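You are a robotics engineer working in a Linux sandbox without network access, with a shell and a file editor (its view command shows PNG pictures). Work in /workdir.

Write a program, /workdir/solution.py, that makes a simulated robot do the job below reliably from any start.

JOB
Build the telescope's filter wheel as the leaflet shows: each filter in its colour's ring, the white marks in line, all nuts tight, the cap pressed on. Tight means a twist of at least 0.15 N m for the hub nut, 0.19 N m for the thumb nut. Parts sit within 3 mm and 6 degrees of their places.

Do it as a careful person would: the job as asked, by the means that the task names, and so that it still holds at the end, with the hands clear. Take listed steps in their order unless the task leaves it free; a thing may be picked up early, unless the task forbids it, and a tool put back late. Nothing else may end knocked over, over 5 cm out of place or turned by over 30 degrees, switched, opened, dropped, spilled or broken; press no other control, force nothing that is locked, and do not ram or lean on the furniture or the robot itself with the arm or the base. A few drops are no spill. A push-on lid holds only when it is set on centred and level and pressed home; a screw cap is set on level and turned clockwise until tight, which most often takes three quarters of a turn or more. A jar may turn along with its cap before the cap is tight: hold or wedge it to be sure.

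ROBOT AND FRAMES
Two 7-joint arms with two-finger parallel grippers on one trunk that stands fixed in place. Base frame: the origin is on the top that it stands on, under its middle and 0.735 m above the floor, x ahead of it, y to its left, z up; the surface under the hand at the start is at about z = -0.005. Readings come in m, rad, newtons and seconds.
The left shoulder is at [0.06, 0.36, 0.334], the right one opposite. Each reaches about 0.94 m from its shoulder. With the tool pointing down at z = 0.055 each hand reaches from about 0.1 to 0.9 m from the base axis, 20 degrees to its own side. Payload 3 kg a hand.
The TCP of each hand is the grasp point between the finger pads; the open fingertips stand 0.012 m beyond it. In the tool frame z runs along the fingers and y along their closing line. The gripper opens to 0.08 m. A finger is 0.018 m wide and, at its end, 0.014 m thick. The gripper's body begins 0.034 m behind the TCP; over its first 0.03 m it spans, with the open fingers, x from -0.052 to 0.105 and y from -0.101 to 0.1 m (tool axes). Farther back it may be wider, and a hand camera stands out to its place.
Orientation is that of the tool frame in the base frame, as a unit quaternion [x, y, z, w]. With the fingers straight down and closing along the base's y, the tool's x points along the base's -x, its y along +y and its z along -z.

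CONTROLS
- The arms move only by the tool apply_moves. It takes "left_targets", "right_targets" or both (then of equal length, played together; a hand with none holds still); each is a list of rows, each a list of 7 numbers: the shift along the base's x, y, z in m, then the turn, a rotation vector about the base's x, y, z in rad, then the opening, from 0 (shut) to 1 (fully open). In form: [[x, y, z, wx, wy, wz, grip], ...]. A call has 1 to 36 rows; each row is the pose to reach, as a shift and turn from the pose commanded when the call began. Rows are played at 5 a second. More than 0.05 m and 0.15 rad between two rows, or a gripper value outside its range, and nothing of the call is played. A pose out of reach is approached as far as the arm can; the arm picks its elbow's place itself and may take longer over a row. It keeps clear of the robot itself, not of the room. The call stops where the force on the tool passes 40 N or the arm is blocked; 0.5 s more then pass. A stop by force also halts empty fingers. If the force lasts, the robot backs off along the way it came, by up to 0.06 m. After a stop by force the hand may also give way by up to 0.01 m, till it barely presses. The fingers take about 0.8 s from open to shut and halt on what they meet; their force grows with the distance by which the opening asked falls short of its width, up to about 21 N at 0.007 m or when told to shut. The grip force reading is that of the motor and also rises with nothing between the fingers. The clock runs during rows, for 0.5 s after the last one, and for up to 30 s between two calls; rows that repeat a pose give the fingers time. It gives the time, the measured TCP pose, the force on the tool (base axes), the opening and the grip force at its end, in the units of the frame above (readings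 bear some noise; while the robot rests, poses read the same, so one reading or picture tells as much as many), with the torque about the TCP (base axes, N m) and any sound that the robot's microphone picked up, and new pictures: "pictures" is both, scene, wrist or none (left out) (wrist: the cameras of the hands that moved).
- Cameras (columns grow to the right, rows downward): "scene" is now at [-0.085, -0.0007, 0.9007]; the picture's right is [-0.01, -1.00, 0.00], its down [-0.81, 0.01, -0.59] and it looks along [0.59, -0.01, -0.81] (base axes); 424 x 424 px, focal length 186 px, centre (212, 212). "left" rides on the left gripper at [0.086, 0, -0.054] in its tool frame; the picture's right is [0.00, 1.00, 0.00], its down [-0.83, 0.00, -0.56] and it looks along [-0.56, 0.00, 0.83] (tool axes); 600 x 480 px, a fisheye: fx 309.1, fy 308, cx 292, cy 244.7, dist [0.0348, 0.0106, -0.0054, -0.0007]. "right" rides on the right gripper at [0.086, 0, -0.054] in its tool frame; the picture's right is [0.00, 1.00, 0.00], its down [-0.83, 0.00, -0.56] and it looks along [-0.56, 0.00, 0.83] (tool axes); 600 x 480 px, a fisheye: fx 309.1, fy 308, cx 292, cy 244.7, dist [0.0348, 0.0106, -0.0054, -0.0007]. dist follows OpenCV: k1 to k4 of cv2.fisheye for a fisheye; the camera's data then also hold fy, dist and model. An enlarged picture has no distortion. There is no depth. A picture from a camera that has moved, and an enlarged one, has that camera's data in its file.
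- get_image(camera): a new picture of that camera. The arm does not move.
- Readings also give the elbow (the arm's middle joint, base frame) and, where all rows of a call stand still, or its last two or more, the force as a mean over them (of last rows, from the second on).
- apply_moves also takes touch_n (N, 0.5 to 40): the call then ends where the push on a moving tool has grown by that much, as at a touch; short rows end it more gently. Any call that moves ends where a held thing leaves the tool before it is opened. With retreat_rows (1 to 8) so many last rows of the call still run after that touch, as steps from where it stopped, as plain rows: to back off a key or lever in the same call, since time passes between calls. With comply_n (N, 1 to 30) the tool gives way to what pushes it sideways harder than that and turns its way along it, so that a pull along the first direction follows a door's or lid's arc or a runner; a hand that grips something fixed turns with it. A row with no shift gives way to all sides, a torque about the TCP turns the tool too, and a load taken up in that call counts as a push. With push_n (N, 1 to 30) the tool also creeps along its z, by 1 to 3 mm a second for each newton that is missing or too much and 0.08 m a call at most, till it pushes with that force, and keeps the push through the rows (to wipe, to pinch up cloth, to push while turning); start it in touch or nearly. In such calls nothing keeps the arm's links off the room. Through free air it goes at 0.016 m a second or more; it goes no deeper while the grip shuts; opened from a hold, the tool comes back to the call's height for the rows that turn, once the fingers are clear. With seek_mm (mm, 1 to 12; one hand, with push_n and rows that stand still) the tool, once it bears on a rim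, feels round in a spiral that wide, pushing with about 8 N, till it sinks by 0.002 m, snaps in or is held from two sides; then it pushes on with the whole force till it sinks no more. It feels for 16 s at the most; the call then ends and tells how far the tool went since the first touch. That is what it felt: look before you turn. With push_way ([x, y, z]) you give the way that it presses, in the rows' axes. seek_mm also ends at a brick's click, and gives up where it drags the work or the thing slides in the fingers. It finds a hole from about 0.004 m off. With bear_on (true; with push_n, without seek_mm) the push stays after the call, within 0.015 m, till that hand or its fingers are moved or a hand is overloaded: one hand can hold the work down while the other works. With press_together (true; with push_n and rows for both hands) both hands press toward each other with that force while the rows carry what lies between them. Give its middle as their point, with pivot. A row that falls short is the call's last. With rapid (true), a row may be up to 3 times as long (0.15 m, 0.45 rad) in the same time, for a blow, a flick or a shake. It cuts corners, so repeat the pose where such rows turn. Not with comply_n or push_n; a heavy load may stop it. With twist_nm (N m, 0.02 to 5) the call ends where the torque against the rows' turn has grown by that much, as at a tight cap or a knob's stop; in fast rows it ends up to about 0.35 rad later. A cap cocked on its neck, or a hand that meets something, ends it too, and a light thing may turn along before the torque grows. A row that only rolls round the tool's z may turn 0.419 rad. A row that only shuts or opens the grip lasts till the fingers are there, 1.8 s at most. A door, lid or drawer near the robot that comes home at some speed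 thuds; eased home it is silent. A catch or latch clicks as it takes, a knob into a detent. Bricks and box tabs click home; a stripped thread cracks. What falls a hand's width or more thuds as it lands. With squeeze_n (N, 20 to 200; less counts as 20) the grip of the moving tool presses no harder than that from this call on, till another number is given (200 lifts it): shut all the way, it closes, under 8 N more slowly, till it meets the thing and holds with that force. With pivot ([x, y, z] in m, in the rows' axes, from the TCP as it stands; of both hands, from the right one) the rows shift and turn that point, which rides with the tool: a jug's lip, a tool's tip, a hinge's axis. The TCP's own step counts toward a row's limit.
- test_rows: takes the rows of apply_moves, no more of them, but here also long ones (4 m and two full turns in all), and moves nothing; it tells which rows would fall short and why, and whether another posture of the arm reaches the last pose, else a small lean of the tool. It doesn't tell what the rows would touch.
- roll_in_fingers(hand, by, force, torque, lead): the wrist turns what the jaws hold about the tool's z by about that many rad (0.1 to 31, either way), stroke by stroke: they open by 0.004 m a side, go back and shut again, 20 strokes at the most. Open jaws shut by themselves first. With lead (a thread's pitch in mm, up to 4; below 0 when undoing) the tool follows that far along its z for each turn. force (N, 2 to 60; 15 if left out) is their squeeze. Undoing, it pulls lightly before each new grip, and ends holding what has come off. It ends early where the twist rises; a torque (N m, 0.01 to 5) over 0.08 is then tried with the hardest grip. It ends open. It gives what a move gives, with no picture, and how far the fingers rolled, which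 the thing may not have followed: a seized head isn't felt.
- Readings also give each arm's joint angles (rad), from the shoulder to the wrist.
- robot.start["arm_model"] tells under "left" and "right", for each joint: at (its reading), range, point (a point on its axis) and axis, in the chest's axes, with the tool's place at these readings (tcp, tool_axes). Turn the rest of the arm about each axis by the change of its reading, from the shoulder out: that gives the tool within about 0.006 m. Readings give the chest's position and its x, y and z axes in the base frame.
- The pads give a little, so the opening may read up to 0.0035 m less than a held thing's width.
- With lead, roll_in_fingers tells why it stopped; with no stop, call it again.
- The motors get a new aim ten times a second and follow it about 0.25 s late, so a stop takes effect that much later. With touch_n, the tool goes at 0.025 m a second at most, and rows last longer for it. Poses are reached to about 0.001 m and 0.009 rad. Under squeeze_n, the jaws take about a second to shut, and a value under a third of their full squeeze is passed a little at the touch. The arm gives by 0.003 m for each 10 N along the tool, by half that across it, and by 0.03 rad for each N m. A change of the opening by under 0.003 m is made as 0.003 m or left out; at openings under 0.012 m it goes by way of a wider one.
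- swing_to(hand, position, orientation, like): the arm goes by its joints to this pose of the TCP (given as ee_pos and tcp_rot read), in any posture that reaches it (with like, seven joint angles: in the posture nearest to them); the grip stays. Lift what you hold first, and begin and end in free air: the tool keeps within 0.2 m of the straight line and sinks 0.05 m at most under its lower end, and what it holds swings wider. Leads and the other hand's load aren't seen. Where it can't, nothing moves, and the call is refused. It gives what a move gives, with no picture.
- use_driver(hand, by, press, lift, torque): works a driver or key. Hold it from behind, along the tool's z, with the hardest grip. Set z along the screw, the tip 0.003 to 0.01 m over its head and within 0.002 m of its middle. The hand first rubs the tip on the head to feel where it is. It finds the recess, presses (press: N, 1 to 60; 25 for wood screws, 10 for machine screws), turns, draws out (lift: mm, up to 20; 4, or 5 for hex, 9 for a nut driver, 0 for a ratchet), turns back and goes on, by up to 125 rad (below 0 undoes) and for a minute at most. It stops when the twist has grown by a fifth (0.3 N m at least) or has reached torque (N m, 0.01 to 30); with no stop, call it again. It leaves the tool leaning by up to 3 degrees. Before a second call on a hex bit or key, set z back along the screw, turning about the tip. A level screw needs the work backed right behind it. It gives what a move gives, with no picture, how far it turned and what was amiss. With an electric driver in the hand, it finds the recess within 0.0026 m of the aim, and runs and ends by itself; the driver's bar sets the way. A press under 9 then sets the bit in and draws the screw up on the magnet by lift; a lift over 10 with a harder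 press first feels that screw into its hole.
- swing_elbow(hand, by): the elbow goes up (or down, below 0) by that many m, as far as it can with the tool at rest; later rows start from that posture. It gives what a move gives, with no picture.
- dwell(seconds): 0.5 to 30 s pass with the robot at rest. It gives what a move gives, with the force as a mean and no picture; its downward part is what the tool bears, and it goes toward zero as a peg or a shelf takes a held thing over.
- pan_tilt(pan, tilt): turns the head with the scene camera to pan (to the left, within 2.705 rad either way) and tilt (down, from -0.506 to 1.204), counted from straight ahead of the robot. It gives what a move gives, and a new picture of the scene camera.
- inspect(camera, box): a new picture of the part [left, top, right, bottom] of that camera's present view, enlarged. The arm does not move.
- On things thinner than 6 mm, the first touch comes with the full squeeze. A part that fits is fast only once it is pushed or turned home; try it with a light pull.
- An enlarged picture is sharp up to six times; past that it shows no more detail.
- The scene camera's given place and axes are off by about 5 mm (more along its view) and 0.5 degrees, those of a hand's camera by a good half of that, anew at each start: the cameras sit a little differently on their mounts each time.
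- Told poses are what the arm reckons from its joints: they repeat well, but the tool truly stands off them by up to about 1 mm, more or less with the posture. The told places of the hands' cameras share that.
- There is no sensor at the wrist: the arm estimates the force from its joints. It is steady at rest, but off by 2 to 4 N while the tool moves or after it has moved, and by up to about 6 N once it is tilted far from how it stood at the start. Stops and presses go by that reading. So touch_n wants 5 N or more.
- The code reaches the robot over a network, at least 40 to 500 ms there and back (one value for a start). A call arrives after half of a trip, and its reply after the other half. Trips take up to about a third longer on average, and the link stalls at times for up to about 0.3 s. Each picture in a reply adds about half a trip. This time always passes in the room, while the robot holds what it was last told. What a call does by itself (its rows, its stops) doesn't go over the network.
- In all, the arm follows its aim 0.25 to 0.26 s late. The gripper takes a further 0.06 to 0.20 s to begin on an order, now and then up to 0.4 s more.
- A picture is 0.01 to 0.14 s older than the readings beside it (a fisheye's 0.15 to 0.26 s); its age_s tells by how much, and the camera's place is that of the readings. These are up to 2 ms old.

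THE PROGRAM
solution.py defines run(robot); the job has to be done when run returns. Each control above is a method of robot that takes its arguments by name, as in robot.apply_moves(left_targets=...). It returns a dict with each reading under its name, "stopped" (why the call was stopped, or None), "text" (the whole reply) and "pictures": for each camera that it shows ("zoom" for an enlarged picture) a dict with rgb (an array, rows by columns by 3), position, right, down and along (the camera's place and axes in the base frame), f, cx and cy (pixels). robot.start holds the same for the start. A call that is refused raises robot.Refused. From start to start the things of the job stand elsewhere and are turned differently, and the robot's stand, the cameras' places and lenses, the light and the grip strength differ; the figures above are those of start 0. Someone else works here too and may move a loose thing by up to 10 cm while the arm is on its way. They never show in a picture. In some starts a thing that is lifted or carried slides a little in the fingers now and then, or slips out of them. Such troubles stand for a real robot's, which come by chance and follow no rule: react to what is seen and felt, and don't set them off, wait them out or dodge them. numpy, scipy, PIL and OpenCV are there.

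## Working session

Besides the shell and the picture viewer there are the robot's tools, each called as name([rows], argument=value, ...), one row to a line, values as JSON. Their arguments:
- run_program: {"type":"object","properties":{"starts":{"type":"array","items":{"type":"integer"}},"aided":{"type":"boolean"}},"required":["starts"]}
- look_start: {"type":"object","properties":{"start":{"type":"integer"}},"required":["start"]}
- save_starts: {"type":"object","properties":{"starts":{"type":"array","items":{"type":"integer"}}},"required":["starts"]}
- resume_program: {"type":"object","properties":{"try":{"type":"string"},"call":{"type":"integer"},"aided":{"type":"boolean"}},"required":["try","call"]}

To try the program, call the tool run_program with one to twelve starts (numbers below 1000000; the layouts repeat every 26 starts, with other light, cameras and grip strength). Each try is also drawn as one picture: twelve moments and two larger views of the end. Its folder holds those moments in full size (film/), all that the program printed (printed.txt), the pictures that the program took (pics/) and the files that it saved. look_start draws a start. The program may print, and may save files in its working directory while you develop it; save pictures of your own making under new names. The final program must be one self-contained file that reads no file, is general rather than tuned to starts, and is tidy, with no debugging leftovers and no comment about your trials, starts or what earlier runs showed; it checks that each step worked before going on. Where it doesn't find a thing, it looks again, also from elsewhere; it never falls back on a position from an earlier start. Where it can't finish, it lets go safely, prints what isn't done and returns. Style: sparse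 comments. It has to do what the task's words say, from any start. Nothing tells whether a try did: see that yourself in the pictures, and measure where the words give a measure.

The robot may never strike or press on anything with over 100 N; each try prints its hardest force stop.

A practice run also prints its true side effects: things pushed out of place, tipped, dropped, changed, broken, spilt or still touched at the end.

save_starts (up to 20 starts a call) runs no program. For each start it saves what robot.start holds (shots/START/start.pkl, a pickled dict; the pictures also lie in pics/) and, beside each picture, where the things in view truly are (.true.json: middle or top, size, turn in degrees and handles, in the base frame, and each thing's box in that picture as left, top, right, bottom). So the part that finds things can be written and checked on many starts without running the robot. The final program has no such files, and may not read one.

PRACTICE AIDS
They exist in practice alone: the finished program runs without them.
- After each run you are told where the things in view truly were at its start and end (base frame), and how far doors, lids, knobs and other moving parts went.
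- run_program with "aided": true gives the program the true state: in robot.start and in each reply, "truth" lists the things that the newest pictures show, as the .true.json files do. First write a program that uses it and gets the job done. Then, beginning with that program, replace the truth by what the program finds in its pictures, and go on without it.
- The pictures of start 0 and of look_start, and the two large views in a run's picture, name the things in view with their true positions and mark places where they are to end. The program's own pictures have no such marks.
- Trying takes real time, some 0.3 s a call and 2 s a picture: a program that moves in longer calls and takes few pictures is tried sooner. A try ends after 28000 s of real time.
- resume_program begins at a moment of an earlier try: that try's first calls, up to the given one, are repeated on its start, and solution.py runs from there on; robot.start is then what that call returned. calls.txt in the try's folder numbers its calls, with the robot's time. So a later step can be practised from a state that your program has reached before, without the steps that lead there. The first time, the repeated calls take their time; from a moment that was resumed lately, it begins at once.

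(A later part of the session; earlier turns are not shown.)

```bash
cd /workdir && ls && ls dev && wc -l src/*.py && cat src/40_arm.py
```

```text
dev
pics
runs
shots
solution.py
src
src_bak_039
src_bak_a
start0
base0.py
build.py
cap.py
cs.py
dbg.py
drift.pkl
drift.py
drift2.py
e1.py
e2.py
e3.py
e4.py
ed.py
f1.py
f2.py
f3.py
fal.py
far.py
geo.py
h_cap.py
h_drop.py
h_find.py
h_q.py
h_res.py
h_slip.py
h_slip2.py
h_slip3.py
ho.py
inhand.py
jj.py
jk.py
k1.py
l1.py
layouts.png
layouts.py
leaflet.png
leafstat.py
lib.py
m.png
m1.png
m2.png
m2.txt
m3.png
mkstate.py
mock.py
mock.txt
mock1.txt
mock2.py
mont.py
moved.py
reach.py
reg.py
src_v1
st.py
stands.py
strokes.py
t1.py
t2.py
t3.py
t339.py
t4.py
t5.py
t6.py
t7.py
truth.py
v.py
x0.py
x1.py
x2.py
x3.py
x4.py
x5.py
   90 src/10_head.py
  123 src/20_shapes.py
  324 src/30_vision.py
  241 src/40_arm.py
  222 src/50_bench.py
  241 src/60_finder.py
  487 src/70_job.py
 1728 total
# ---------------------------------------------------------------- arms

def hand_pose(position, yaw, tilt=0.0):
    """Fingers down and the camera toward the robot, turned by yaw; tilt raises the camera's side."""
    return level(*position, yaw) @ frame(turn=(0, np.pi + tilt, 0))


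def block(low, high, step):
    return np.array(list(itertools.product(
        *(np.linspace(a, b, 2 + int(abs(b - a) / step)) for a, b in zip(low, high)))))


FULL_GAP, FINGERTIP, PAD_HALF = 0.08, 0.012, 0.009
CREEP_PER_NEWTON, TABLE_GUESS = 0.00047, -0.005
FINGER = np.vstack([block((-PAD_HALF, 0, -0.008), (PAD_HALF, 0.014, FINGERTIP), 0.012),
                    block((-0.01, 0.028, -0.034), (0.01, 0.028, -0.018), 0.015)])
PALM = np.vstack([block((-0.02, -0.098, -0.034), (0.02, 0.098, -0.034), 0.012)[::2],
                  block((-0.025, -0.098, -0.09), (0.025, 0.098, -0.06), 0.1),
                  block((0.065, -0.012, -0.075), (0.1, 0.012, -0.04), 0.02),
                  block((-0.048, -0.03, -0.08), (-0.035, 0.03, -0.048), 0.04)])


def hand_points(opening):
    """Points on the hand in the tool's frame, and how much room each one needs."""
    finger = FINGER + (0, opening / 2, 0)
    return np.vstack([finger, finger * (1, -1, 1), PALM]), np.repeat([0, 0.008], [2 * len(FINGER), len(PALM)])


class Arm:
    def __init__(self, robot, side, room_round):
        self.robot, self.side, self.room_round = robot, side, room_round
        start = robot.start
        model = start["arm_model"][side]
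        chest, rest = frame(start["chest position"]), frame(model["tcp"])
        chest[:3, :3], rest[:3, :3] = np.transpose(start["chest axes"]), np.transpose(model["tool_axes"])
        self.rest_tool, self.rest_joints = chest @ rest, np.array(model["at"])
        self.pivots, self.axes = carry(chest, model["point"]), unit(model["axis"] @ chest[:3, :3].T)
        self.limits = np.transpose(model["range"]) + [[0.12], [-0.12]]
        self.limits[0, 3], self.limits[:, 4] = 0.6, (-2.0, 2.0)
        self.shoulder = self.pivots[0]
        self.outward = np.sign(self.shoulder[1])
        self.heard = ""
        self.read(start)
        self.aim, self.opening, self.still = self.tool, FULL_GAP, False
        self.mount, self.lens, self.white = np.eye(4), start["pictures"][side], np.ones(3)
        self.lens_in_tool = inverse(self.tool) @ Shot(self.lens, self.mount, self.tool, self.gap).told
        self.held = self.hold = None
        self.table, self.berth = TABLE_GUESS, 0.0

    def read(self, reply):
        position, turn, self.gap, self.joints = (
            np.array(reply[f"{self.side}_{name}"]) for name in ("ee_pos", "tcp_rot", "finger_gap", "joint angles"))
        self.tool = frame(position, Rotation.from_quat(turn).as_rotvec())
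        self.heard += " ".join(line for line in reply["text"].splitlines() if line.startswith("heard"))
        self.still = False
        return reply

    # -- geometry

    def bearing(self, point):
        return np.arctan2(point[1] - self.shoulder[1], point[0] - self.shoulder[0])

    def stretch(self, point):
        return norm(np.asarray(point)[..., :2] - self.shoulder[:2])

    def middle_yaw(self, point):
        return self.bearing(point) + self.outward * self.limits[:, 6].mean()

    def wrist_yaw(self, pose):
        """The hand's yaw, counted on without a jump over the whole range of the wrist."""
        middle = self.middle_yaw(pose[:3, 3])
        return middle + wrap(np.arctan2(-pose[0, 1], pose[1, 1]) - middle)

    def chain(self, joints):
        """Tool poses, joint points and joint axes for rows of joint angles."""
        link = np.tile(np.eye(4), (len(joints), 1, 1))
        pivots, axes = [], []
        for pivot, axis, angle in zip(self.pivots, self.axes, (joints - self.rest_joints).T):
            pivots.append(link[:, :3, :3] @ pivot + link[:, :3, 3])
            axes.append(link[:, :3, :3] @ axis)
            step = np.tile(np.eye(4), (len(joints), 1, 1))
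            step[:, :3, :3] = Rotation.from_rotvec(angle[:, None] * axis).as_matrix()
            step[:, :3, 3] = pivot - step[:, :3, :3] @ pivot
            link = link @ step
        return link @ self.rest_tool, np.stack(pivots, 1), np.stack(axes, 1)

    def toward(self, joints, poses, locked=()):
        """Joint angles that are one least step nearer to the poses, and by how much the given ones missed them."""
        tools, pivots, axes = self.chain(joints)
        turns = Rotation.from_matrix(poses[:, :3, :3] @ tools[:, :3, :3].swapaxes(1, 2)).as_rotvec()
        miss = np.hstack([poses[:, :3, 3] - tools[:, :3, 3], 0.3 * turns])
        slopes = np.dstack([np.cross(axes, tools[:, None, :3, 3] - pivots), 0.3 * axes])
        slopes[:, locked] = 0
        step = np.linalg.solve(slopes @ slopes.swapaxes(1, 2) + 1e-4 * np.eye(7), slopes @ miss[..., None])[..., 0]
        return joints + step / np.maximum(1, norm(step) / 0.7)[:, None], norm(miss)

    def postures(self, poses):
        """For each pose: whether the arm reaches it with its elbow on top, and with which angles."""
        poses = np.asarray(poses)
        joints = np.tile([0, 0.5, 0, 1.7, 0, 1.0, 0], (len(poses), 1))
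        bearings = self.bearing(poses[:, :3, 3].T)
        joints[:, 0] = -self.outward * bearings
        joints[:, 6] = self.outward * ([self.wrist_yaw(pose) for pose in poses] - bearings)
        for _ in range(16):
            joints, miss = self.toward(joints, poses, locked=2)
            joints = np.clip(joints, *self.limits)
        return miss < 0.0005, joints

    def can_follow(self, poses):
        """Whether the whole arm keeps clear along the poses: its joints move as little as they can, so it may sag."""
        track = [self.joints[None]]
        for pose in np.repeat(poses, 2, 0):
            track.append(self.toward(track[-1], pose[None])[0])
        joints = np.vstack(track)
        room = self.room_round(*self.bulk(joints, sure=True))
        excess = np.abs(joints - np.clip(joints, *self.limits))
        return room.min() > min(room[0] - 0.002, 0) and (excess < excess[0] + 0.1).all()

    def bulk(self, joints, sure=False):
        """Balls that cover wrist, forearm and elbow: their middles for each posture, and their radii."""
        tools, pivots, axes = self.chain(joints)
        elbow, wrist, flange = pivots[:, 3], pivots[:, 5], pivots[:, 6]
        forearm = axes[:, 4] * np.sign(((elbow - wrist) * axes[:, 4]).sum(1))[:, None]
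        # The nearer the forearm is to the tool's direction, the more freely the wrist swings round the tool.
        doubt = np.clip(0.06 / (np.abs(joints[:, 5:6]) + 0.01) - 0.14, 0, 0 if sure else 0.4)
        swings = [Rotation.from_rotvec(k * doubt * axes[:, 6]) for k in (-1, 0, 1)]
        balls = [(tools[:, :3, 3] - back * tools[:, :3, 2], 0.05) for back in (0.11, 0.16, 0.21, 0.25)]
        balls += [(flange + swing.apply(wrist + aside * axes[:, 5] - flange) + back * forearm, 0.035 if back else 0.052)
                  for swing in swings for aside in (-0.075, 0, 0.075) for back in (0, 0.06, 0.11, 0.16)]
        balls += [(wrist + back * forearm, 0.064) for back in (0.2, 0.26, 0.32)]
        balls += [(elbow + aside * axes[:, 3], 0.062) for aside in (-0.06, 0, 0.06)]
        middles, radii = zip(*balls)
        return np.stack(middles, 1), np.array(radii) + self.berth

    # -- moves

    def glide(self, start, end, step=0.045):
        """Poses on the straight way from start to end, turning the way that the wrist allows."""
        first, last = self.wrist_yaw(start), self.wrist_yaw(end)
        upright = level(0, 0, 0, -first) @ start
        upright[:3, 3] = 0
        lean = turn_between(upright, level(0, 0, 0, -last) @ end)
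        shift = end[:3, 3] - start[:3, 3]
        count = 1 + int(max(norm(shift) / step, (abs(last - first) + norm(lean)) / 0.14))
        return [level(*start[:3, 3] + k * shift, first + k * (last - first)) @ frame(turn=k * lean) @ upright
                for k in np.arange(1, count + 1) / count]

    def play(self, poses, **options):
        """Moves through the poses and tells whether that was stopped.

        Rows count from the commanded pose, which is never told: aim is kept as an estimate of it.
        """
        if not self.can_follow(poses):
            self.berth = 0.012
            raise Setback("the arm has no room for its move")
        for first in range(0, len(poses), 20):
            batch = poses[first:first + 20]
            rows = [[*pose[:3, 3] - self.aim[:3, 3], *turn_between(self.aim, pose), self.opening / FULL_GAP]
                    for pose in batch]
            reply = self.read(self.robot.apply_moves(**{f"{self.side}_targets": np.round(rows, 6).tolist()}, **options))
            shift, turn = self.tool[:3, 3] - batch[-1][:3, 3], turn_between(batch[-1], self.tool)
            if "push_n" in options and not reply["stopped"]:
                self.aim = shifted(batch[-1], (shift[2] - CREEP_PER_NEWTON * options["push_n"]) * UP)
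            elif reply["stopped"] or norm(shift) > 0.002 or norm(turn) > 0.03:
                self.aim = self.tool
            else:
                share = 0.4 if norm(rows[-1][:3]) > 0.01 else 0.0
                self.aim = nudged(batch[-1], share * shift, share * turn)
            if "leant on" in reply["text"]:
                self.berth = 0.012
                raise Setback("the arm touched something")
            if reply["stopped"]:
                return True
        return False

    def move(self, pose, step=0.03, **options):
        start = shifted(self.aim, (self.tool - self.aim)[2, 3] * UP)
        return self.play(self.glide(start, pose, step), **options)

    def wiggle(self, pose):
        """Works a part that has caught on a rim at this pose to and fro, sinking slowly, till it slips on."""
        along, across = (heading(self.wrist_yaw(pose) + yaw) for yaw in (0, TURN / 4))
        way = [shifted(pose, height * UP - 0.002 * np.cos(0.7 * k) * along + 0.0012 * np.sin(0.43 * k) * across)
               for k, height in enumerate(np.linspace(0.001, -0.0025, 39))]
        self.play(way + [shifted(pose, -0.0025 * UP)])

    def rise(self, height, step=0.02, **options):
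        return self.move(shifted(self.aim, height * UP), step, **options)

    def feel_down(self, pose):
        """Goes to the pose and on till something is touched; gives how far above the pose that was."""
        self.move(shifted(pose, -0.004 * UP), 0.003, touch_n=7)
        return self.tool[2, 3] - pose[2, 3]

    def press(self, force, rows=8, **options):
        self.play([self.aim] * rows, push_n=force, push_way=[0, 0, -1], **options)

    def open_to(self, opening):
        self.opening = min(float(opening), FULL_GAP)
        self.read(self.robot.apply_moves(**{f"{self.side}_targets": [[0.0] * 6 + [self.opening / FULL_GAP]]}))

    def raise_elbow(self, slack):
        """Brings the arm back to the posture for which room is checked, in steps that hardly move the tool."""
        reached, joints = self.postures([self.aim])
        change = np.abs(joints[0] - self.joints).max()
        if reached[0] and change < 1.6 and abs(self.joints[2]) > slack:
            stay = {"position": self.aim[:3, 3].tolist(),
                    "orientation": Rotation.from_matrix(self.aim[:3, :3]).as_quat().tolist()}
            with contextlib.suppress(self.robot.Refused):
                for like in np.linspace(self.joints, joints[0], 2 + int(change / 0.4))[1:].tolist():
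                    self.read(self.robot.swing_to(hand=self.side, like=like, **stay))

    def settle(self):
        if not self.still:
            self.read(self.robot.dwell(seconds=0.5))
        self.still = True

    # -- pictures

    def camera(self, tool):
        camera = Camera(self.lens, tool @ self.lens_in_tool, self.mount, tool, self.gap)
        camera.screens = [(self.held.shape, tool @ self.hold)] if self.held else []
        return camera

    def shoot(self, point=None, radius=None):
        """A picture of the hand's camera, enlarged to the given radius round a point if that fits."""
        self.settle()
        camera = self.camera(self.tool)
        half = np.inf if point is None else self.lens["f"] * np.arctan(radius / norm(point - camera.eye))
        if half < 190:
            size = np.array(self.lens["rgb"].shape[1::-1])
            middle = np.clip(camera.project(point), half, size - half)
            box = [int(edge) for edge in (*middle - half, *middle + half)]
            picture = self.robot.inspect(camera=self.side, box=box)["pictures"]["zoom"]
        else:
            picture = self.robot.get_image(camera=self.side)["pictures"][self.side]
        shot = Shot(picture, self.mount, self.tool, self.gap)
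        shot.screens, shot.white = camera.screens, self.white
        return shot
```

```bash
cd /workdir && cat src/10_head.py src/50_bench.py
```

```text
"""Builds the solar filter wheel: wheel, hub nut, six filters, cover, two thumb nuts, dust cap.

Parts are found by fitting their edges to pictures of the hand cameras, whose mounts are measured
first. Each part is looked at before it is gripped, in the fingers, and again in its seat.
Lengths are in metres; a pose is a 4 x 4 matrix, and a part's origin is the middle of its foot.
"""
import contextlib
import copy
import itertools

import cv2
import numpy as np
from scipy.spatial.transform import Rotation

TURN = 2 * np.pi
UP = np.array([0.0, 0.0, 1.0])


class Setback(Exception):
    """A step did not work out; it may be tried again after a new look."""


class DeadEnd(Exception):
    """The job can't be finished."""


# ---------------------------------------------------------------- poses

def frame(position=(0, 0, 0), turn=(0, 0, 0)):
    pose = np.eye(4)
    pose[:3, :3] = cv2.Rodrigues(np.array(turn, float))[0]
    pose[:3, 3] = position
    return pose


def level(x, y, z, yaw=0.0):
    return frame((x, y, z), (0, 0, yaw))


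def shifted(pose, shift):
    return frame(shift) @ pose


def spun(pose, yaws):
    return np.array([pose @ level(0, 0, 0, yaw) for yaw in yaws])


def inverse(pose):
    return np.linalg.inv(pose)


def carry(pose, points):
    return np.asarray(points) @ pose[:3, :3].T + pose[:3, 3]


def turn_between(start, end):
    return Rotation.from_matrix(end[:3, :3] @ start[:3, :3].T).as_rotvec()


def nudged(pose, shift, turn):
    """The pose shifted, and turned about its own origin, in the outer axes."""
    result = frame(turn=turn) @ pose
    result[:3, 3] = pose[:3, 3] + shift
    return result


def yaw_of(pose):
    return np.arctan2(pose[1, 0], pose[0, 0])


def lean_of(pose):
    return np.arccos(np.clip(pose[2, 2], -1, 1))


def wrap(angle):
    return (angle + np.pi) % TURN - np.pi


def norm(vectors):
    return np.linalg.norm(vectors, axis=-1)


def unit(vectors):
    return vectors / (norm(vectors)[..., None] + 1e-12)


def heading(angle):
    return np.array([np.cos(angle), np.sin(angle), 0.0])


# ---------------------------------------------------------------- the bench: what is where, and room to move

class Part:
    """A part, where it was last seen, and its seat on the part that carries it.

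    entry: the height over the seat at which it can first touch; proud: at which it comes to rest.
    reach: how far from a shoulder it is still easily fitted.
    """

    def __init__(self, name, shape, colour=None, base=None, seat=(0, 0, 0), entry=0.0, proud=0.0):
        self.name, self.shape, self.colour = name, shape, colour
        self.base, self.seat, self.entry, self.proud = base, frame(seat), entry, proud
        self.is_nut, self.hover = shape in (HUB_NUT, THUMB_NUT), 0.1 if shape.folds else 0.075
        self.reach = 0.785 if self.is_nut or shape.folds else 0.83
        self.pose, self.missed, self.turned = np.eye(4), 0, 0.0
        self.known = self.felt = self.fell = False
        self.seated = self.done = base is None

    @property
    def goal(self):
        return self.base.pose @ self.seat

    def at_goal(self, pose):
        error = inverse(self.goal) @ pose
        return norm(error[:3, 3]) < 0.002 and max(lean_of(error), abs(yaw_of(error)) * bool(self.shape.folds)) < 0.08

    def stands_on(self, table):
        return abs(self.pose[2, 3] - table) < 0.004 and lean_of(self.pose) < 0.06


CARRY_HEIGHT, LEAFLET_MARGIN, WORK_DEPTH = 0.068, 0.008, 0.45
YAWS = np.arange(24) * TURN / 24
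GRIP_PLAY, RELEASE_PLAY = 0.012, 0.005

# Grips as (tilt against the part's axis, how far the pads stop short of it), the best first.
UPRIGHT = [(0.0, 0.0)]
FITTING = UPRIGHT + [(0.15, 0.0), (0.3, 0.0)]
FETCHING = FITTING + [(0.45, 0.0), (0.6, 0.0), (0.75, 0.0), (0.85, 0.0), (0.65, 0.004), (0.62, 0.007), (0.75, 0.007)]
OVERTURNED = [(np.pi + tilt, 0.0) for tilt in (0.0, 0.25, 0.5)]


def grip_on(shape, yaw, tilt, short=0.0):
    """The tool's pose in the frame of a part that it grips with the ends of its pads."""
    corner = PAD_HALF * (abs(np.cos(tilt)) + abs(np.sin(tilt)))
    height = max(shape.tips - 0.6 * short, 0.0012) + corner if np.cos(tilt) > 0 else shape.height - 0.002 - corner
    return hand_pose(height * UP + short * heading(yaw), yaw, tilt) @ frame((0, 0, PAD_HALF - FINGERTIP))


class Bench:
    def __init__(self, robot):
        self.arms = [Arm(robot, side, self.room_round) for side in ("left", "right")]
        self.leaflet, self.margin, self.surveyed, self.knocks = None, LEAFLET_MARGIN, False, 0
        self.housing = housing = Part("housing", HOUSING)
        self.wheel = wheel = Part("wheel", WHEEL, None, housing, WHEEL_SEAT * UP, SPINDLE_TOP - WHEEL_SEAT)
        self.cover = cover = Part("cover", COVER, None, housing, COVER_SEAT * UP, STUD_TOP - COVER_SEAT)
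        self.parts = [
            housing, wheel, Part("hub nut", HUB_NUT, "yellow", wheel, HUB_TOP * UP, 0.011, 0.006),
            *(Part(f"{colour} filter", FILTER, colour, wheel, ring, 0.006) for colour, ring in zip(COLOURS, RINGS)),
            cover,
            *(Part(f"thumb nut {k + 1}", THUMB_NUT, "yellow", cover, (*stud, PLATE_TOP), 0.014, 0.006)
              for k, stud in enumerate(STUDS)),
            Part("dust cap", CAP, "yellow", cover, (*TUBE, CAP_SEAT), TUBE_TOP - CAP_SEAT, 0.002)]

    @property
    def table(self):
        return min(arm.table for arm in self.arms)

    def nearest_arm(self, point):
        return min(self.arms, key=lambda arm: arm.stretch(point))

    def stretch(self, point):
        return self.nearest_arm(point).stretch(point)

    def standing(self, but=None):
        held = [arm.held for arm in self.arms]
        return [part for part in self.parts if part.known and part is not but and part not in held]

    @property
    def top(self):
        """The uppermost large part of what is built up, by which all of that is seen."""
        return [part for part in self.parts if part.seated and part.shape.folds][-1]

    def joined(self, part):
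        return [other for other in self.parts if other.seated] if part.seated else [part]

    def note(self, part, pose):
        change = pose @ inverse(part.pose)
        for other in self.joined(part):
            other.pose, other.known, other.missed = change @ other.pose, True, 0

    def forget(self, part, fell=False):
        part.fell |= fell
        for other in self.joined(part):
            other.known, other.felt = False, other.felt and other.fell

    def relax(self):
        """Goes back to the usual margins round the arms."""
        self.margin = LEAFLET_MARGIN
        for arm in self.arms:
            arm.berth = 0.0

    def off_leaflet(self, points):
        if self.leaflet is None:
            return np.ones(np.shape(points)[:-1])
        x, y, z = np.moveaxis(carry(inverse(self.leaflet), points), -1, 0)
        profile = np.max([x, 0.866 * x + 0.5 * z - 0.004, z - SHEET_CORNERS[2][2], -STAND_DEPTH - x], 0)
        return np.hypot(np.maximum(profile, 0), np.maximum(np.abs(y) - SHEET_HALF, 0))

    def things(self, but=None):
        return [(part.shape, part.pose) for part in self.standing(but)]

    def room_round(self, middles, radii):
        """The least room round each row of balls."""
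        room = np.min([off_parts(middles - radii[:, None] * UP, self.things()), middles[..., 2] - self.table - 0.025,
                       self.off_leaflet(middles) - self.margin], 0)
        return (room - radii).min(1)

    def strain(self, arm, tools, opening, things, load=None):
        """How awkward each pose is for the arm; endless where it is out of reach or hits something."""
        reached, joints = arm.postures(tools)
        reached &= np.array(tools)[:, 1, 3] * arm.outward > -0.25
        local, needs = hand_points(opening)
        points = np.array([carry(tool, local) for tool in tools])
        room = np.min([off_parts(points, things), 6 * (points[..., 2] - self.table),
                       self.off_leaflet(points) - 0.012], 0)
        room = np.minimum((room - needs).min(1), self.room_round(*arm.bulk(joints)) / 3)
        if load is not None:
            room = np.minimum(room, self.off_leaflet([carry(tool, load) for tool in tools]).min(1))
        cost = (np.maximum(0.01 - room, 0) / 0.004 + 2 * np.maximum(1.2 - joints[:, 3], 0)
                + 0.05 * (joints[:, 6] - arm.limits[:, 6].mean()) ** 2)
        return np.where(reached & (room > 0.002), cost, np.inf)

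    def strain_now(self, arm, tools):
        load = carry(arm.hold, arm.held.shape.edges[::4, :3]) if arm.held else None
        return self.strain(arm, tools, max(arm.gap, arm.opening), self.things(), load)

    def routes(self, arm, goal):
        """Ways to a pose over all parts: low ones first, straight or turning the hand on the way."""
        hang = 0.018
        if arm.held:
            hang = arm.aim[2, 3] - carry(arm.aim @ arm.hold, [0 * UP, arm.held.shape.height * UP])[:, 2].min()
        for extra in (0, 0.04, 0.09, 0.16, 0.25):
            start, end = (shifted(pose, max(0, arm.table + CARRY_HEIGHT + hang + extra - pose[2, 3]) * UP)
                          for pose in (arm.aim, goal))
            yield [start, end]
            halfway = (start[:3, 3] + end[:3, 3]) / 2
            middles = [np.r_[(arm.shoulder + stretch * heading(arm.bearing(halfway) + swing))[:2], halfway[2]]
                       for stretch in (0.48, 0.6, 0.72) for swing in (-0.4, 0, 0.4)]
            for middle in sorted(middles, key=lambda middle: norm(middle - halfway)):
                yield [start, *(shifted(pose, middle - pose[:3, 3]) for pose in (start, end)), end]

    def check_grip(self, arm):
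        part = arm.held
        if part and arm.gap < part.shape.width / 2:
            part.pose, arm.held = arm.tool @ arm.hold, None
            self.forget(part, fell=True)
            raise Setback(f"the {part.name} is not in the fingers")

    def halt(self, arm):
        """A move through free air was stopped: either the load was lost, or the stand is not where it was."""
        self.check_grip(arm)
        self.surveyed, self.knocks = False, self.knocks + 1
        raise (DeadEnd if self.knocks > 3 else Setback)("the arm was stopped on its way")

    def go(self, arm, goal):
        for route in self.routes(arm, goal):
            across = [pose for leg in zip(route, route[1:]) for pose in arm.glide(*leg, 0.04)]
            way = arm.glide(arm.aim, route[0], 0.03) + across + arm.glide(route[-1], goal, 0.03)
            if np.isfinite(self.strain_now(arm, across)).all() and arm.can_follow(way):
                if arm.play(way):
                    self.halt(arm)
                if goal[2, 3] > arm.table + CARRY_HEIGHT:
                    middles, radii = arm.bulk(arm.joints[None])
                    arm.raise_elbow(0.05 if (self.off_leaflet(middles) - radii).min() < 0.1 else 0.3)
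                return
        raise Setback("there is no clear way")

    def park(self, arm):
        pose = hand_pose((0.52, 0.47 * arm.outward, 0.33), 0, 0.35)
        if norm(arm.aim[:3, 3] - pose[:3, 3]) > 0.02:
            self.go(arm, pose)

    def travel(self, arm, goal):
        for other in self.arms:
            if other is not arm:
                self.park(other)
        self.go(arm, goal)

    def grip_costs(self, arm, part, pose, grips, play):
        """The strain of each grip round a part, where the hand can also hover over it; a hidden view adds to it."""
        tools, others = pose @ grips, self.things(but=part)
        costs = self.strain(arm, tools, part.shape.width + play, others + [(part.shape, pose)])
        if np.isfinite(costs).any():
            hovering = shifted(tools, (arm.table + part.hover - pose[2, 3]) * UP)
            costs[np.isinf(self.strain(arm, hovering, part.shape.width + play, []))] = np.inf
            sight = np.linspace(carry(pose, part.shape.middle), (hovering @ arm.lens_in_tool)[:, :3, 3], 40)
            costs += 0.8 * (off_parts(sight[4:20], others).min(0) < 0)
        return costs

    def plan_carry(self, part, start, end, kinds, arms=None):
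        """The arm and grip that take a part most easily from one pose to another, or None."""
        least, plan = np.inf, None
        for rank, kind in enumerate(kinds):
            grips = np.array([grip_on(part.shape, yaw, *kind) for yaw in YAWS])
            for arm in (arms or self.arms) if rank < least else []:
                costs = rank + self.grip_costs(arm, part, start, grips, GRIP_PLAY)
                if np.isfinite(costs).any():
                    leaving = self.grip_costs(arm, part, end, grips, RELEASE_PLAY)
                    costs += 2 * (leaving if part.shape.folds else leaving.min())
                if costs.min() < least:
                    least, plan = costs.min(), (arm, grips[costs.argmin()])
        return plan

    def free_spots(self, part, near, table):
        """Poses on the table, not too far from the leaflet, with room all round for a part; the nearest first."""
        spots = np.array(list(itertools.product(np.arange(0.3, 0.82, 0.02), np.arange(-0.46, 0.48, 0.02), [table])))
        room = np.minimum(off_parts(spots, self.things(but=part)), self.off_leaflet(spots) - 0.03)
        inland = carry(inverse(self.leaflet), spots)[:, 0] < WORK_DEPTH
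        spots = spots[inland & (room > part.shape.radius + (0.012 if part.shape.folds else 0.025))]
        return [level(*spot, yaw_of(near)) for spot in spots[np.argsort(norm(spots - near[:3, 3]))]]
```

```bash
cd /workdir && cat src/60_finder.py
```

```text
# ---------------------------------------------------------------- finding the parts

# The quality of a match that shows a part: where it is expected, upright anywhere, and lying anyhow.
CONFIRMED, SEEN, SURE = 0.44, 0.52, 0.62


def middle_of(shape, pose):
    return carry(pose, 0.01 * UP), 1.15 * shape.radius + 0.018


class Finder:
    def __init__(self, bench):
        self.bench, self.leaflet_shots = bench, {}

    def view_pose(self, arm, point, yaw, tilt, distance):
        return hand_pose(point, yaw, tilt) @ frame(distance * np.array([0.45, 0, -0.893]) - arm.lens_in_tool[:3, 3])

    def screened(self, shot, part):
        """The shot with what may hide a part, which is not what that is seated on."""
        shot = copy.copy(shot)
        under = [other for other in self.bench.joined(part)
                 if other is part.base or other.pose[2, 3] < part.pose[2, 3] - 0.003]
        shot.screens = shot.screens + [(other.shape, other.pose) for other in self.bench.standing(but=part)
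                                       if other not in under]
        return shot

    def survey(self):
        for arm in self.bench.arms:
            arm.opening = 0.0
            arm.rise(0.33 - arm.aim[2, 3])
        if not any([self.look_at_leaflet(arm) for arm in self.bench.arms]):
            raise DeadEnd("the leaflet's stand is not to be found")
        self.bench.surveyed = True

    def look_at_leaflet(self, arm):
        """Finds the stand, which is in the arms' way; it also gives the camera's white and a first table height."""
        for y, yaw in itertools.product((0.15, 0.02, 0.32), np.array([0, -1, 1, 2]) * TURN / 4):
            try:
                self.bench.travel(arm, hand_pose((0.5, y * arm.outward, 0.34) + 0.07 * heading(yaw), yaw, 0.85))
            except Setback:
                continue
            shot = arm.shoot()
            pose, quality = find_leaflet(shot, arm.table)
            if quality > 0.7:
                paper = carry(pose, [on_sheet(across, up) for across in (-0.19, -0.075, 0.055, 0.192)
                                     for up in (0.06, 0.105, 0.145, 0.24)])
                arm.white = np.median(shot.colours(paper[None, shot.sees(paper)])[0], 0)
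                if arm not in self.leaflet_shots:
                    arm.table = np.clip(pose[2, 3], TABLE_GUESS - 0.01, TABLE_GUESS + 0.01)
                self.bench.leaflet, self.leaflet_shots[arm] = pose, shot
                return True
        return False

    def calibration_views(self, arm, part):
        point = part.pose[:3, 3]
        views = [self.view_pose(arm, point, arm.bearing(point) - arm.outward * yaw, tilt, 0.19) for yaw, tilt in
                 ((-1.5, 0), (-1.5, 0.6), (0, 0.6), (0, -0.2), (1.5, 0), (1.5, 0.6), (3, 0.6), (3, -0.1))]
        return [view for view, cost in zip(views, self.bench.strain_now(arm, views)) if np.isfinite(cost)]

    def calibrate(self, arm):
        """Measures how the camera sits on the hand, and the table's height, on a part seen from all sides."""
        part = max((part for part in self.bench.parts if part.shape.folds),
                   key=lambda part: len(self.calibration_views(arm, part)) - arm.stretch(part.pose[:3, 3]))
        shots, places = [], []
        for view in self.calibration_views(arm, part):
            self.bench.travel(arm, view)
            shots.append(arm.shoot(*middle_of(part.shape, part.pose)))
            pose, quality = max((match(shots[-1], part.shape, shifted(part.pose, height * UP), 0.025)
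                                 for height in np.linspace(-0.012, 0.012, 5)), key=lambda result: result[1])
            if quality < 0.45:
                self.lose(part)
            places.append(pose[:3, 3])
        slopes = np.vstack([np.hstack([np.eye(3), -shot.pose[:3, :3]]) for shot in shots])
        rough = np.linalg.lstsq(slopes, np.concatenate(places), rcond=None)[0]
        for shot in shots:
            shot.mount = arm.mount @ frame(rough[3:])
        pose, share = fit(shots, part.shape, level(*rough[:3], yaw_of(pose)), LEVEL, 0.003, calibrate=True)
        if share < 0.65 or len(shots) < 4:
            self.lose(part)
        arm.mount, arm.table, part.pose = shots[0].mount, pose[2, 3], pose
        for other in self.bench.standing():
            other.pose[2, 3] = arm.table
        if arm in self.leaflet_shots:
            self.leaflet_shots[arm].mount = arm.mount
            self.bench.leaflet = fit([self.leaflet_shots[arm]], LEAFLET, self.bench.leaflet, LEVEL, 0.015)[0]

    def lose(self, part):
        self.bench.forget(part)
        raise Setback(f"the {part.name} is not where it was")

    def viewpoints(self, parts):
        for part in parts:
            if not part.known and part.pose[:3, 3].any():
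                arm = self.bench.nearest_arm(part.pose[:3, 3])
                point = np.r_[part.pose[:2, 3], arm.table]
                for tilt in (0.45, 0.1):
                    yield arm, self.view_pose(arm, point, arm.bearing(point), tilt, 0.33)
        for stations in ([(0.57, 0.15, 0.33, 0.6), (0.7, 0.17, 0.27, 0.2)],
                         [(0.68, 0.38, 0.28, 0.25), (0.45, 0.38, 0.33, 0.55)],
                         [(0.55, 0.0, 0.33, 0.7), (0.72, 0.02, 0.25, 0.0), (0.78, 0.25, 0.22, 0.0)],
                         [(0.36, -0.05, 0.33, 0.55)]):
            for arm in sorted(self.bench.arms, key=lambda arm: abs(arm.aim[1, 3])):
                for x, y, z, tilt in stations:
                    yield arm, hand_pose((x, y * arm.outward, z), 0, tilt)

    def landing_places(self, part):
        """Where a fallen part is looked for: near its last place, and the second time all over the table."""
        steps = [0.19 * (a * heading(0) + b * heading(TURN / 6)) for a in range(-8, 9) for b in range(-8, 9)]
        places = [part.pose[:3, 3] + step for step in sorted(steps, key=norm) if part.missed or norm(step) < 0.2]
        return [place for place in places if 0.17 < place[0] < 1.0 and abs(place[1]) < 0.68]

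    def search(self, parts):
        """Looks from one place after another till all these parts are found."""
        for part in parts:
            if part.fell:
                any(self.examine(part, place) for place in self.landing_places(part))
        for arm, view in self.viewpoints(parts):
            if not all(part.known for part in parts) and np.isfinite(self.bench.strain_now(arm, [view])[0]):
                arm.opening = 0.0
                self.bench.travel(arm, view)
                shot = arm.shoot()
                self.review(arm, shot)
                self.discover_large(arm, shot)
                self.discover_small(arm, shot, [part for part in parts if not part.shape.folds and not part.seated])
        for part in parts:
            if part.fell and part.known:
                self.examine(part, part.pose[:3, 3])

    def views_round(self, arm, point):
        """Up to three views of a point, as far apart as the arm has room for."""
        views = np.array([self.view_pose(arm, point, yaw, tilt, 0.25) for yaw in YAWS[::2] for tilt in (0, 0.45, 0.85)])
        eyes = (views @ arm.lens_in_tool)[:, :3, 3]
        usable = self.bench.off_leaflet(np.linspace(point, eyes, 20)).min(0) > 0.002
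        apart = np.where(usable & np.isfinite(self.bench.strain_now(arm, views)), 1 + norm((eyes - point)[:, :2]), 0)
        chosen = []
        while len(chosen) < 3 and apart.max() > 0.04:
            chosen.append(views[apart.argmax()])
            apart = np.minimum(apart, norm(eyes - eyes[apart.argmax()]))
        return sorted(chosen, key=arm.wrist_yaw)

    def guesses(self, part, place, span):
        """The poses in which a fallen part may lie within span of a place, with their quality; the best first."""
        bench, shape = self.bench, part.shape
        arm, shots = bench.nearest_arm(place), []
        for view in self.views_round(arm, place):
            with contextlib.suppress(Setback):
                arm.opening = 0.0
                bench.travel(arm, view)
                shots.append(arm.shoot(place, span + shape.radius))
                shots[-1].screens = bench.things(but=part)
        if len(shots) < 2:
            return
        for pose, quality in match_fallen(shots, shape, part.colour, np.r_[place[:2], arm.table], span):
            agreement = np.mean([paint_share(shot, shape, pose) if shape.folds
                                 else colour_of(shot, shape, pose) == part.colour for shot in shots])
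            if agreement > 0.6:
                yield pose, quality

    def examine(self, part, place):
        """Looks round a place for a fallen part, then closely at what is like it; tells whether it is there."""
        shape = part.shape
        for pose, quality in itertools.islice(distinct(shape, self.guesses(part, place * (1, 1, 0), 0.115), 0.02), 3):
            if quality > 0.4 and not shape.folds:
                pose, quality = next(self.guesses(part, carry(pose, shape.middle), 0.018), (pose, 0.0))
            if quality > SURE:
                self.bench.note(part, pose)
                part.fell = False
                return True
        return False

    def candidates(self, shot, shape, height, step, turns=(0.0,)):
        """Likely places of a shape in a wide picture that no known thing accounts for."""
        along = shot.pose[:3, 2]
        centre = shot.eye + along * (height - shot.eye[2]) / along[2]
        for pose, score in itertools.islice(sweep([shot], shape, spun(frame(centre), turns), 0.3, step), 40):
            ray = np.linspace(pose[:3, 3], shot.eye, 60)
            if (score > 0.3 and shot.sees(carry(pose, shape.edges[:, :3])).mean() > 0.7
                    and self.bench.off_leaflet(ray).min() > 0.002
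                    and off_parts(ray[0], self.bench.things()) > shape.radius / 2):
                yield pose, score

    def discover_large(self, arm, shot):
        for part in self.bench.parts:
            shape = part.shape
            if shape.folds and not part.known and (part is self.bench.top or not part.seated):
                turns = np.arange(0, TURN / shape.folds, 0.087)
                height = arm.table + part.seated * part.seat[2, 3]
                for rough, _ in itertools.islice(self.candidates(shot, shape, height, 0.003, turns), 2):
                    close = arm.shoot(*middle_of(shape, rough))
                    ways = [match(close, shape, way) for way in spun(rough, YAWS)]
                    pose, quality = max(ways, key=lambda way: way[1] + paint_share(close, shape, way[0]))
                    if quality > SEEN and paint_share(close, shape, pose) > 0.6:
                        self.bench.note(part, level(*pose[:2, 3], height, yaw_of(pose)))
                        break

    def discover_small(self, arm, shot, parts):
        shapes = {THUMB_NUT if part.is_nut else part.shape for part in parts if not part.known}
        places = [place for shape in shapes for place in self.candidates(shot, shape, arm.table, 0.0015)]
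        tried = []
        for rough, _ in sorted(places, key=lambda place: -place[1]):
            missing = [part for part in parts if not part.known]
            if missing and all(norm(rough[:3, 3] - place) > 0.02 for place in tried):
                tried.append(rough[:3, 3])
                close = arm.shoot(*middle_of(CAP, rough))
                pose, quality, shape = max(((*match(close, shape, rough), shape) for shape in (FILTER, CAP, THUMB_NUT)),
                                           key=lambda guess: guess[1])
                colour = colour_of(close, shape, pose)
                for part in missing:
                    if quality > SEEN and part.colour == colour and shape is (THUMB_NUT if part.is_nut else part.shape):
                        self.bench.note(part, pose)
                        break

    def review(self, arm, shot):
        """Forgets the loose parts that should show in a wide picture and are gone."""
        for part in self.bench.standing():
            ray = np.linspace(carry(part.pose, 0.008 * UP), shot.eye, 100)
            if (not part.seated and part.stands_on(arm.table) and unit(ray[-1] - ray[0])[2] > 0.55
                    and shot.sees(carry(part.pose, part.shape.edges[:, :3])).mean() > 0.9
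                    and min(self.bench.off_leaflet(ray).min(),
                            off_parts(ray, self.bench.things(but=part)).min()) > 0.015
                    and match(shot, part.shape, part.pose)[1] < SEEN
                    and match(arm.shoot(*middle_of(part.shape, part.pose)), part.shape, part.pose)[1] < 0.48):
                self.bench.forget(part)

    def measure(self, arm, part):
        """Looks closely at a part from where the hand is and notes its pose."""
        shot = arm.shoot(*middle_of(part.shape, part.pose))
        view = self.screened(shot, part)
        if part.seated:
            pose, quality = match(view, part.shape, part.pose)
        elif part.stands_on(arm.table):
            pose, quality = match(view, part.shape, level(*part.pose[:2, 3], arm.table, yaw_of(part.pose)))
        else:
            pose, quality = fit([view], part.shape, part.pose, NEARBY, 0.003)
            part.fell = quality < SEEN
        if quality < (CONFIRMED if norm((pose - part.pose)[:2, 3]) < 0.005 and not part.fell else SEEN):
            self.lose(part)
        self.bench.note(part, pose)
        return shot
```

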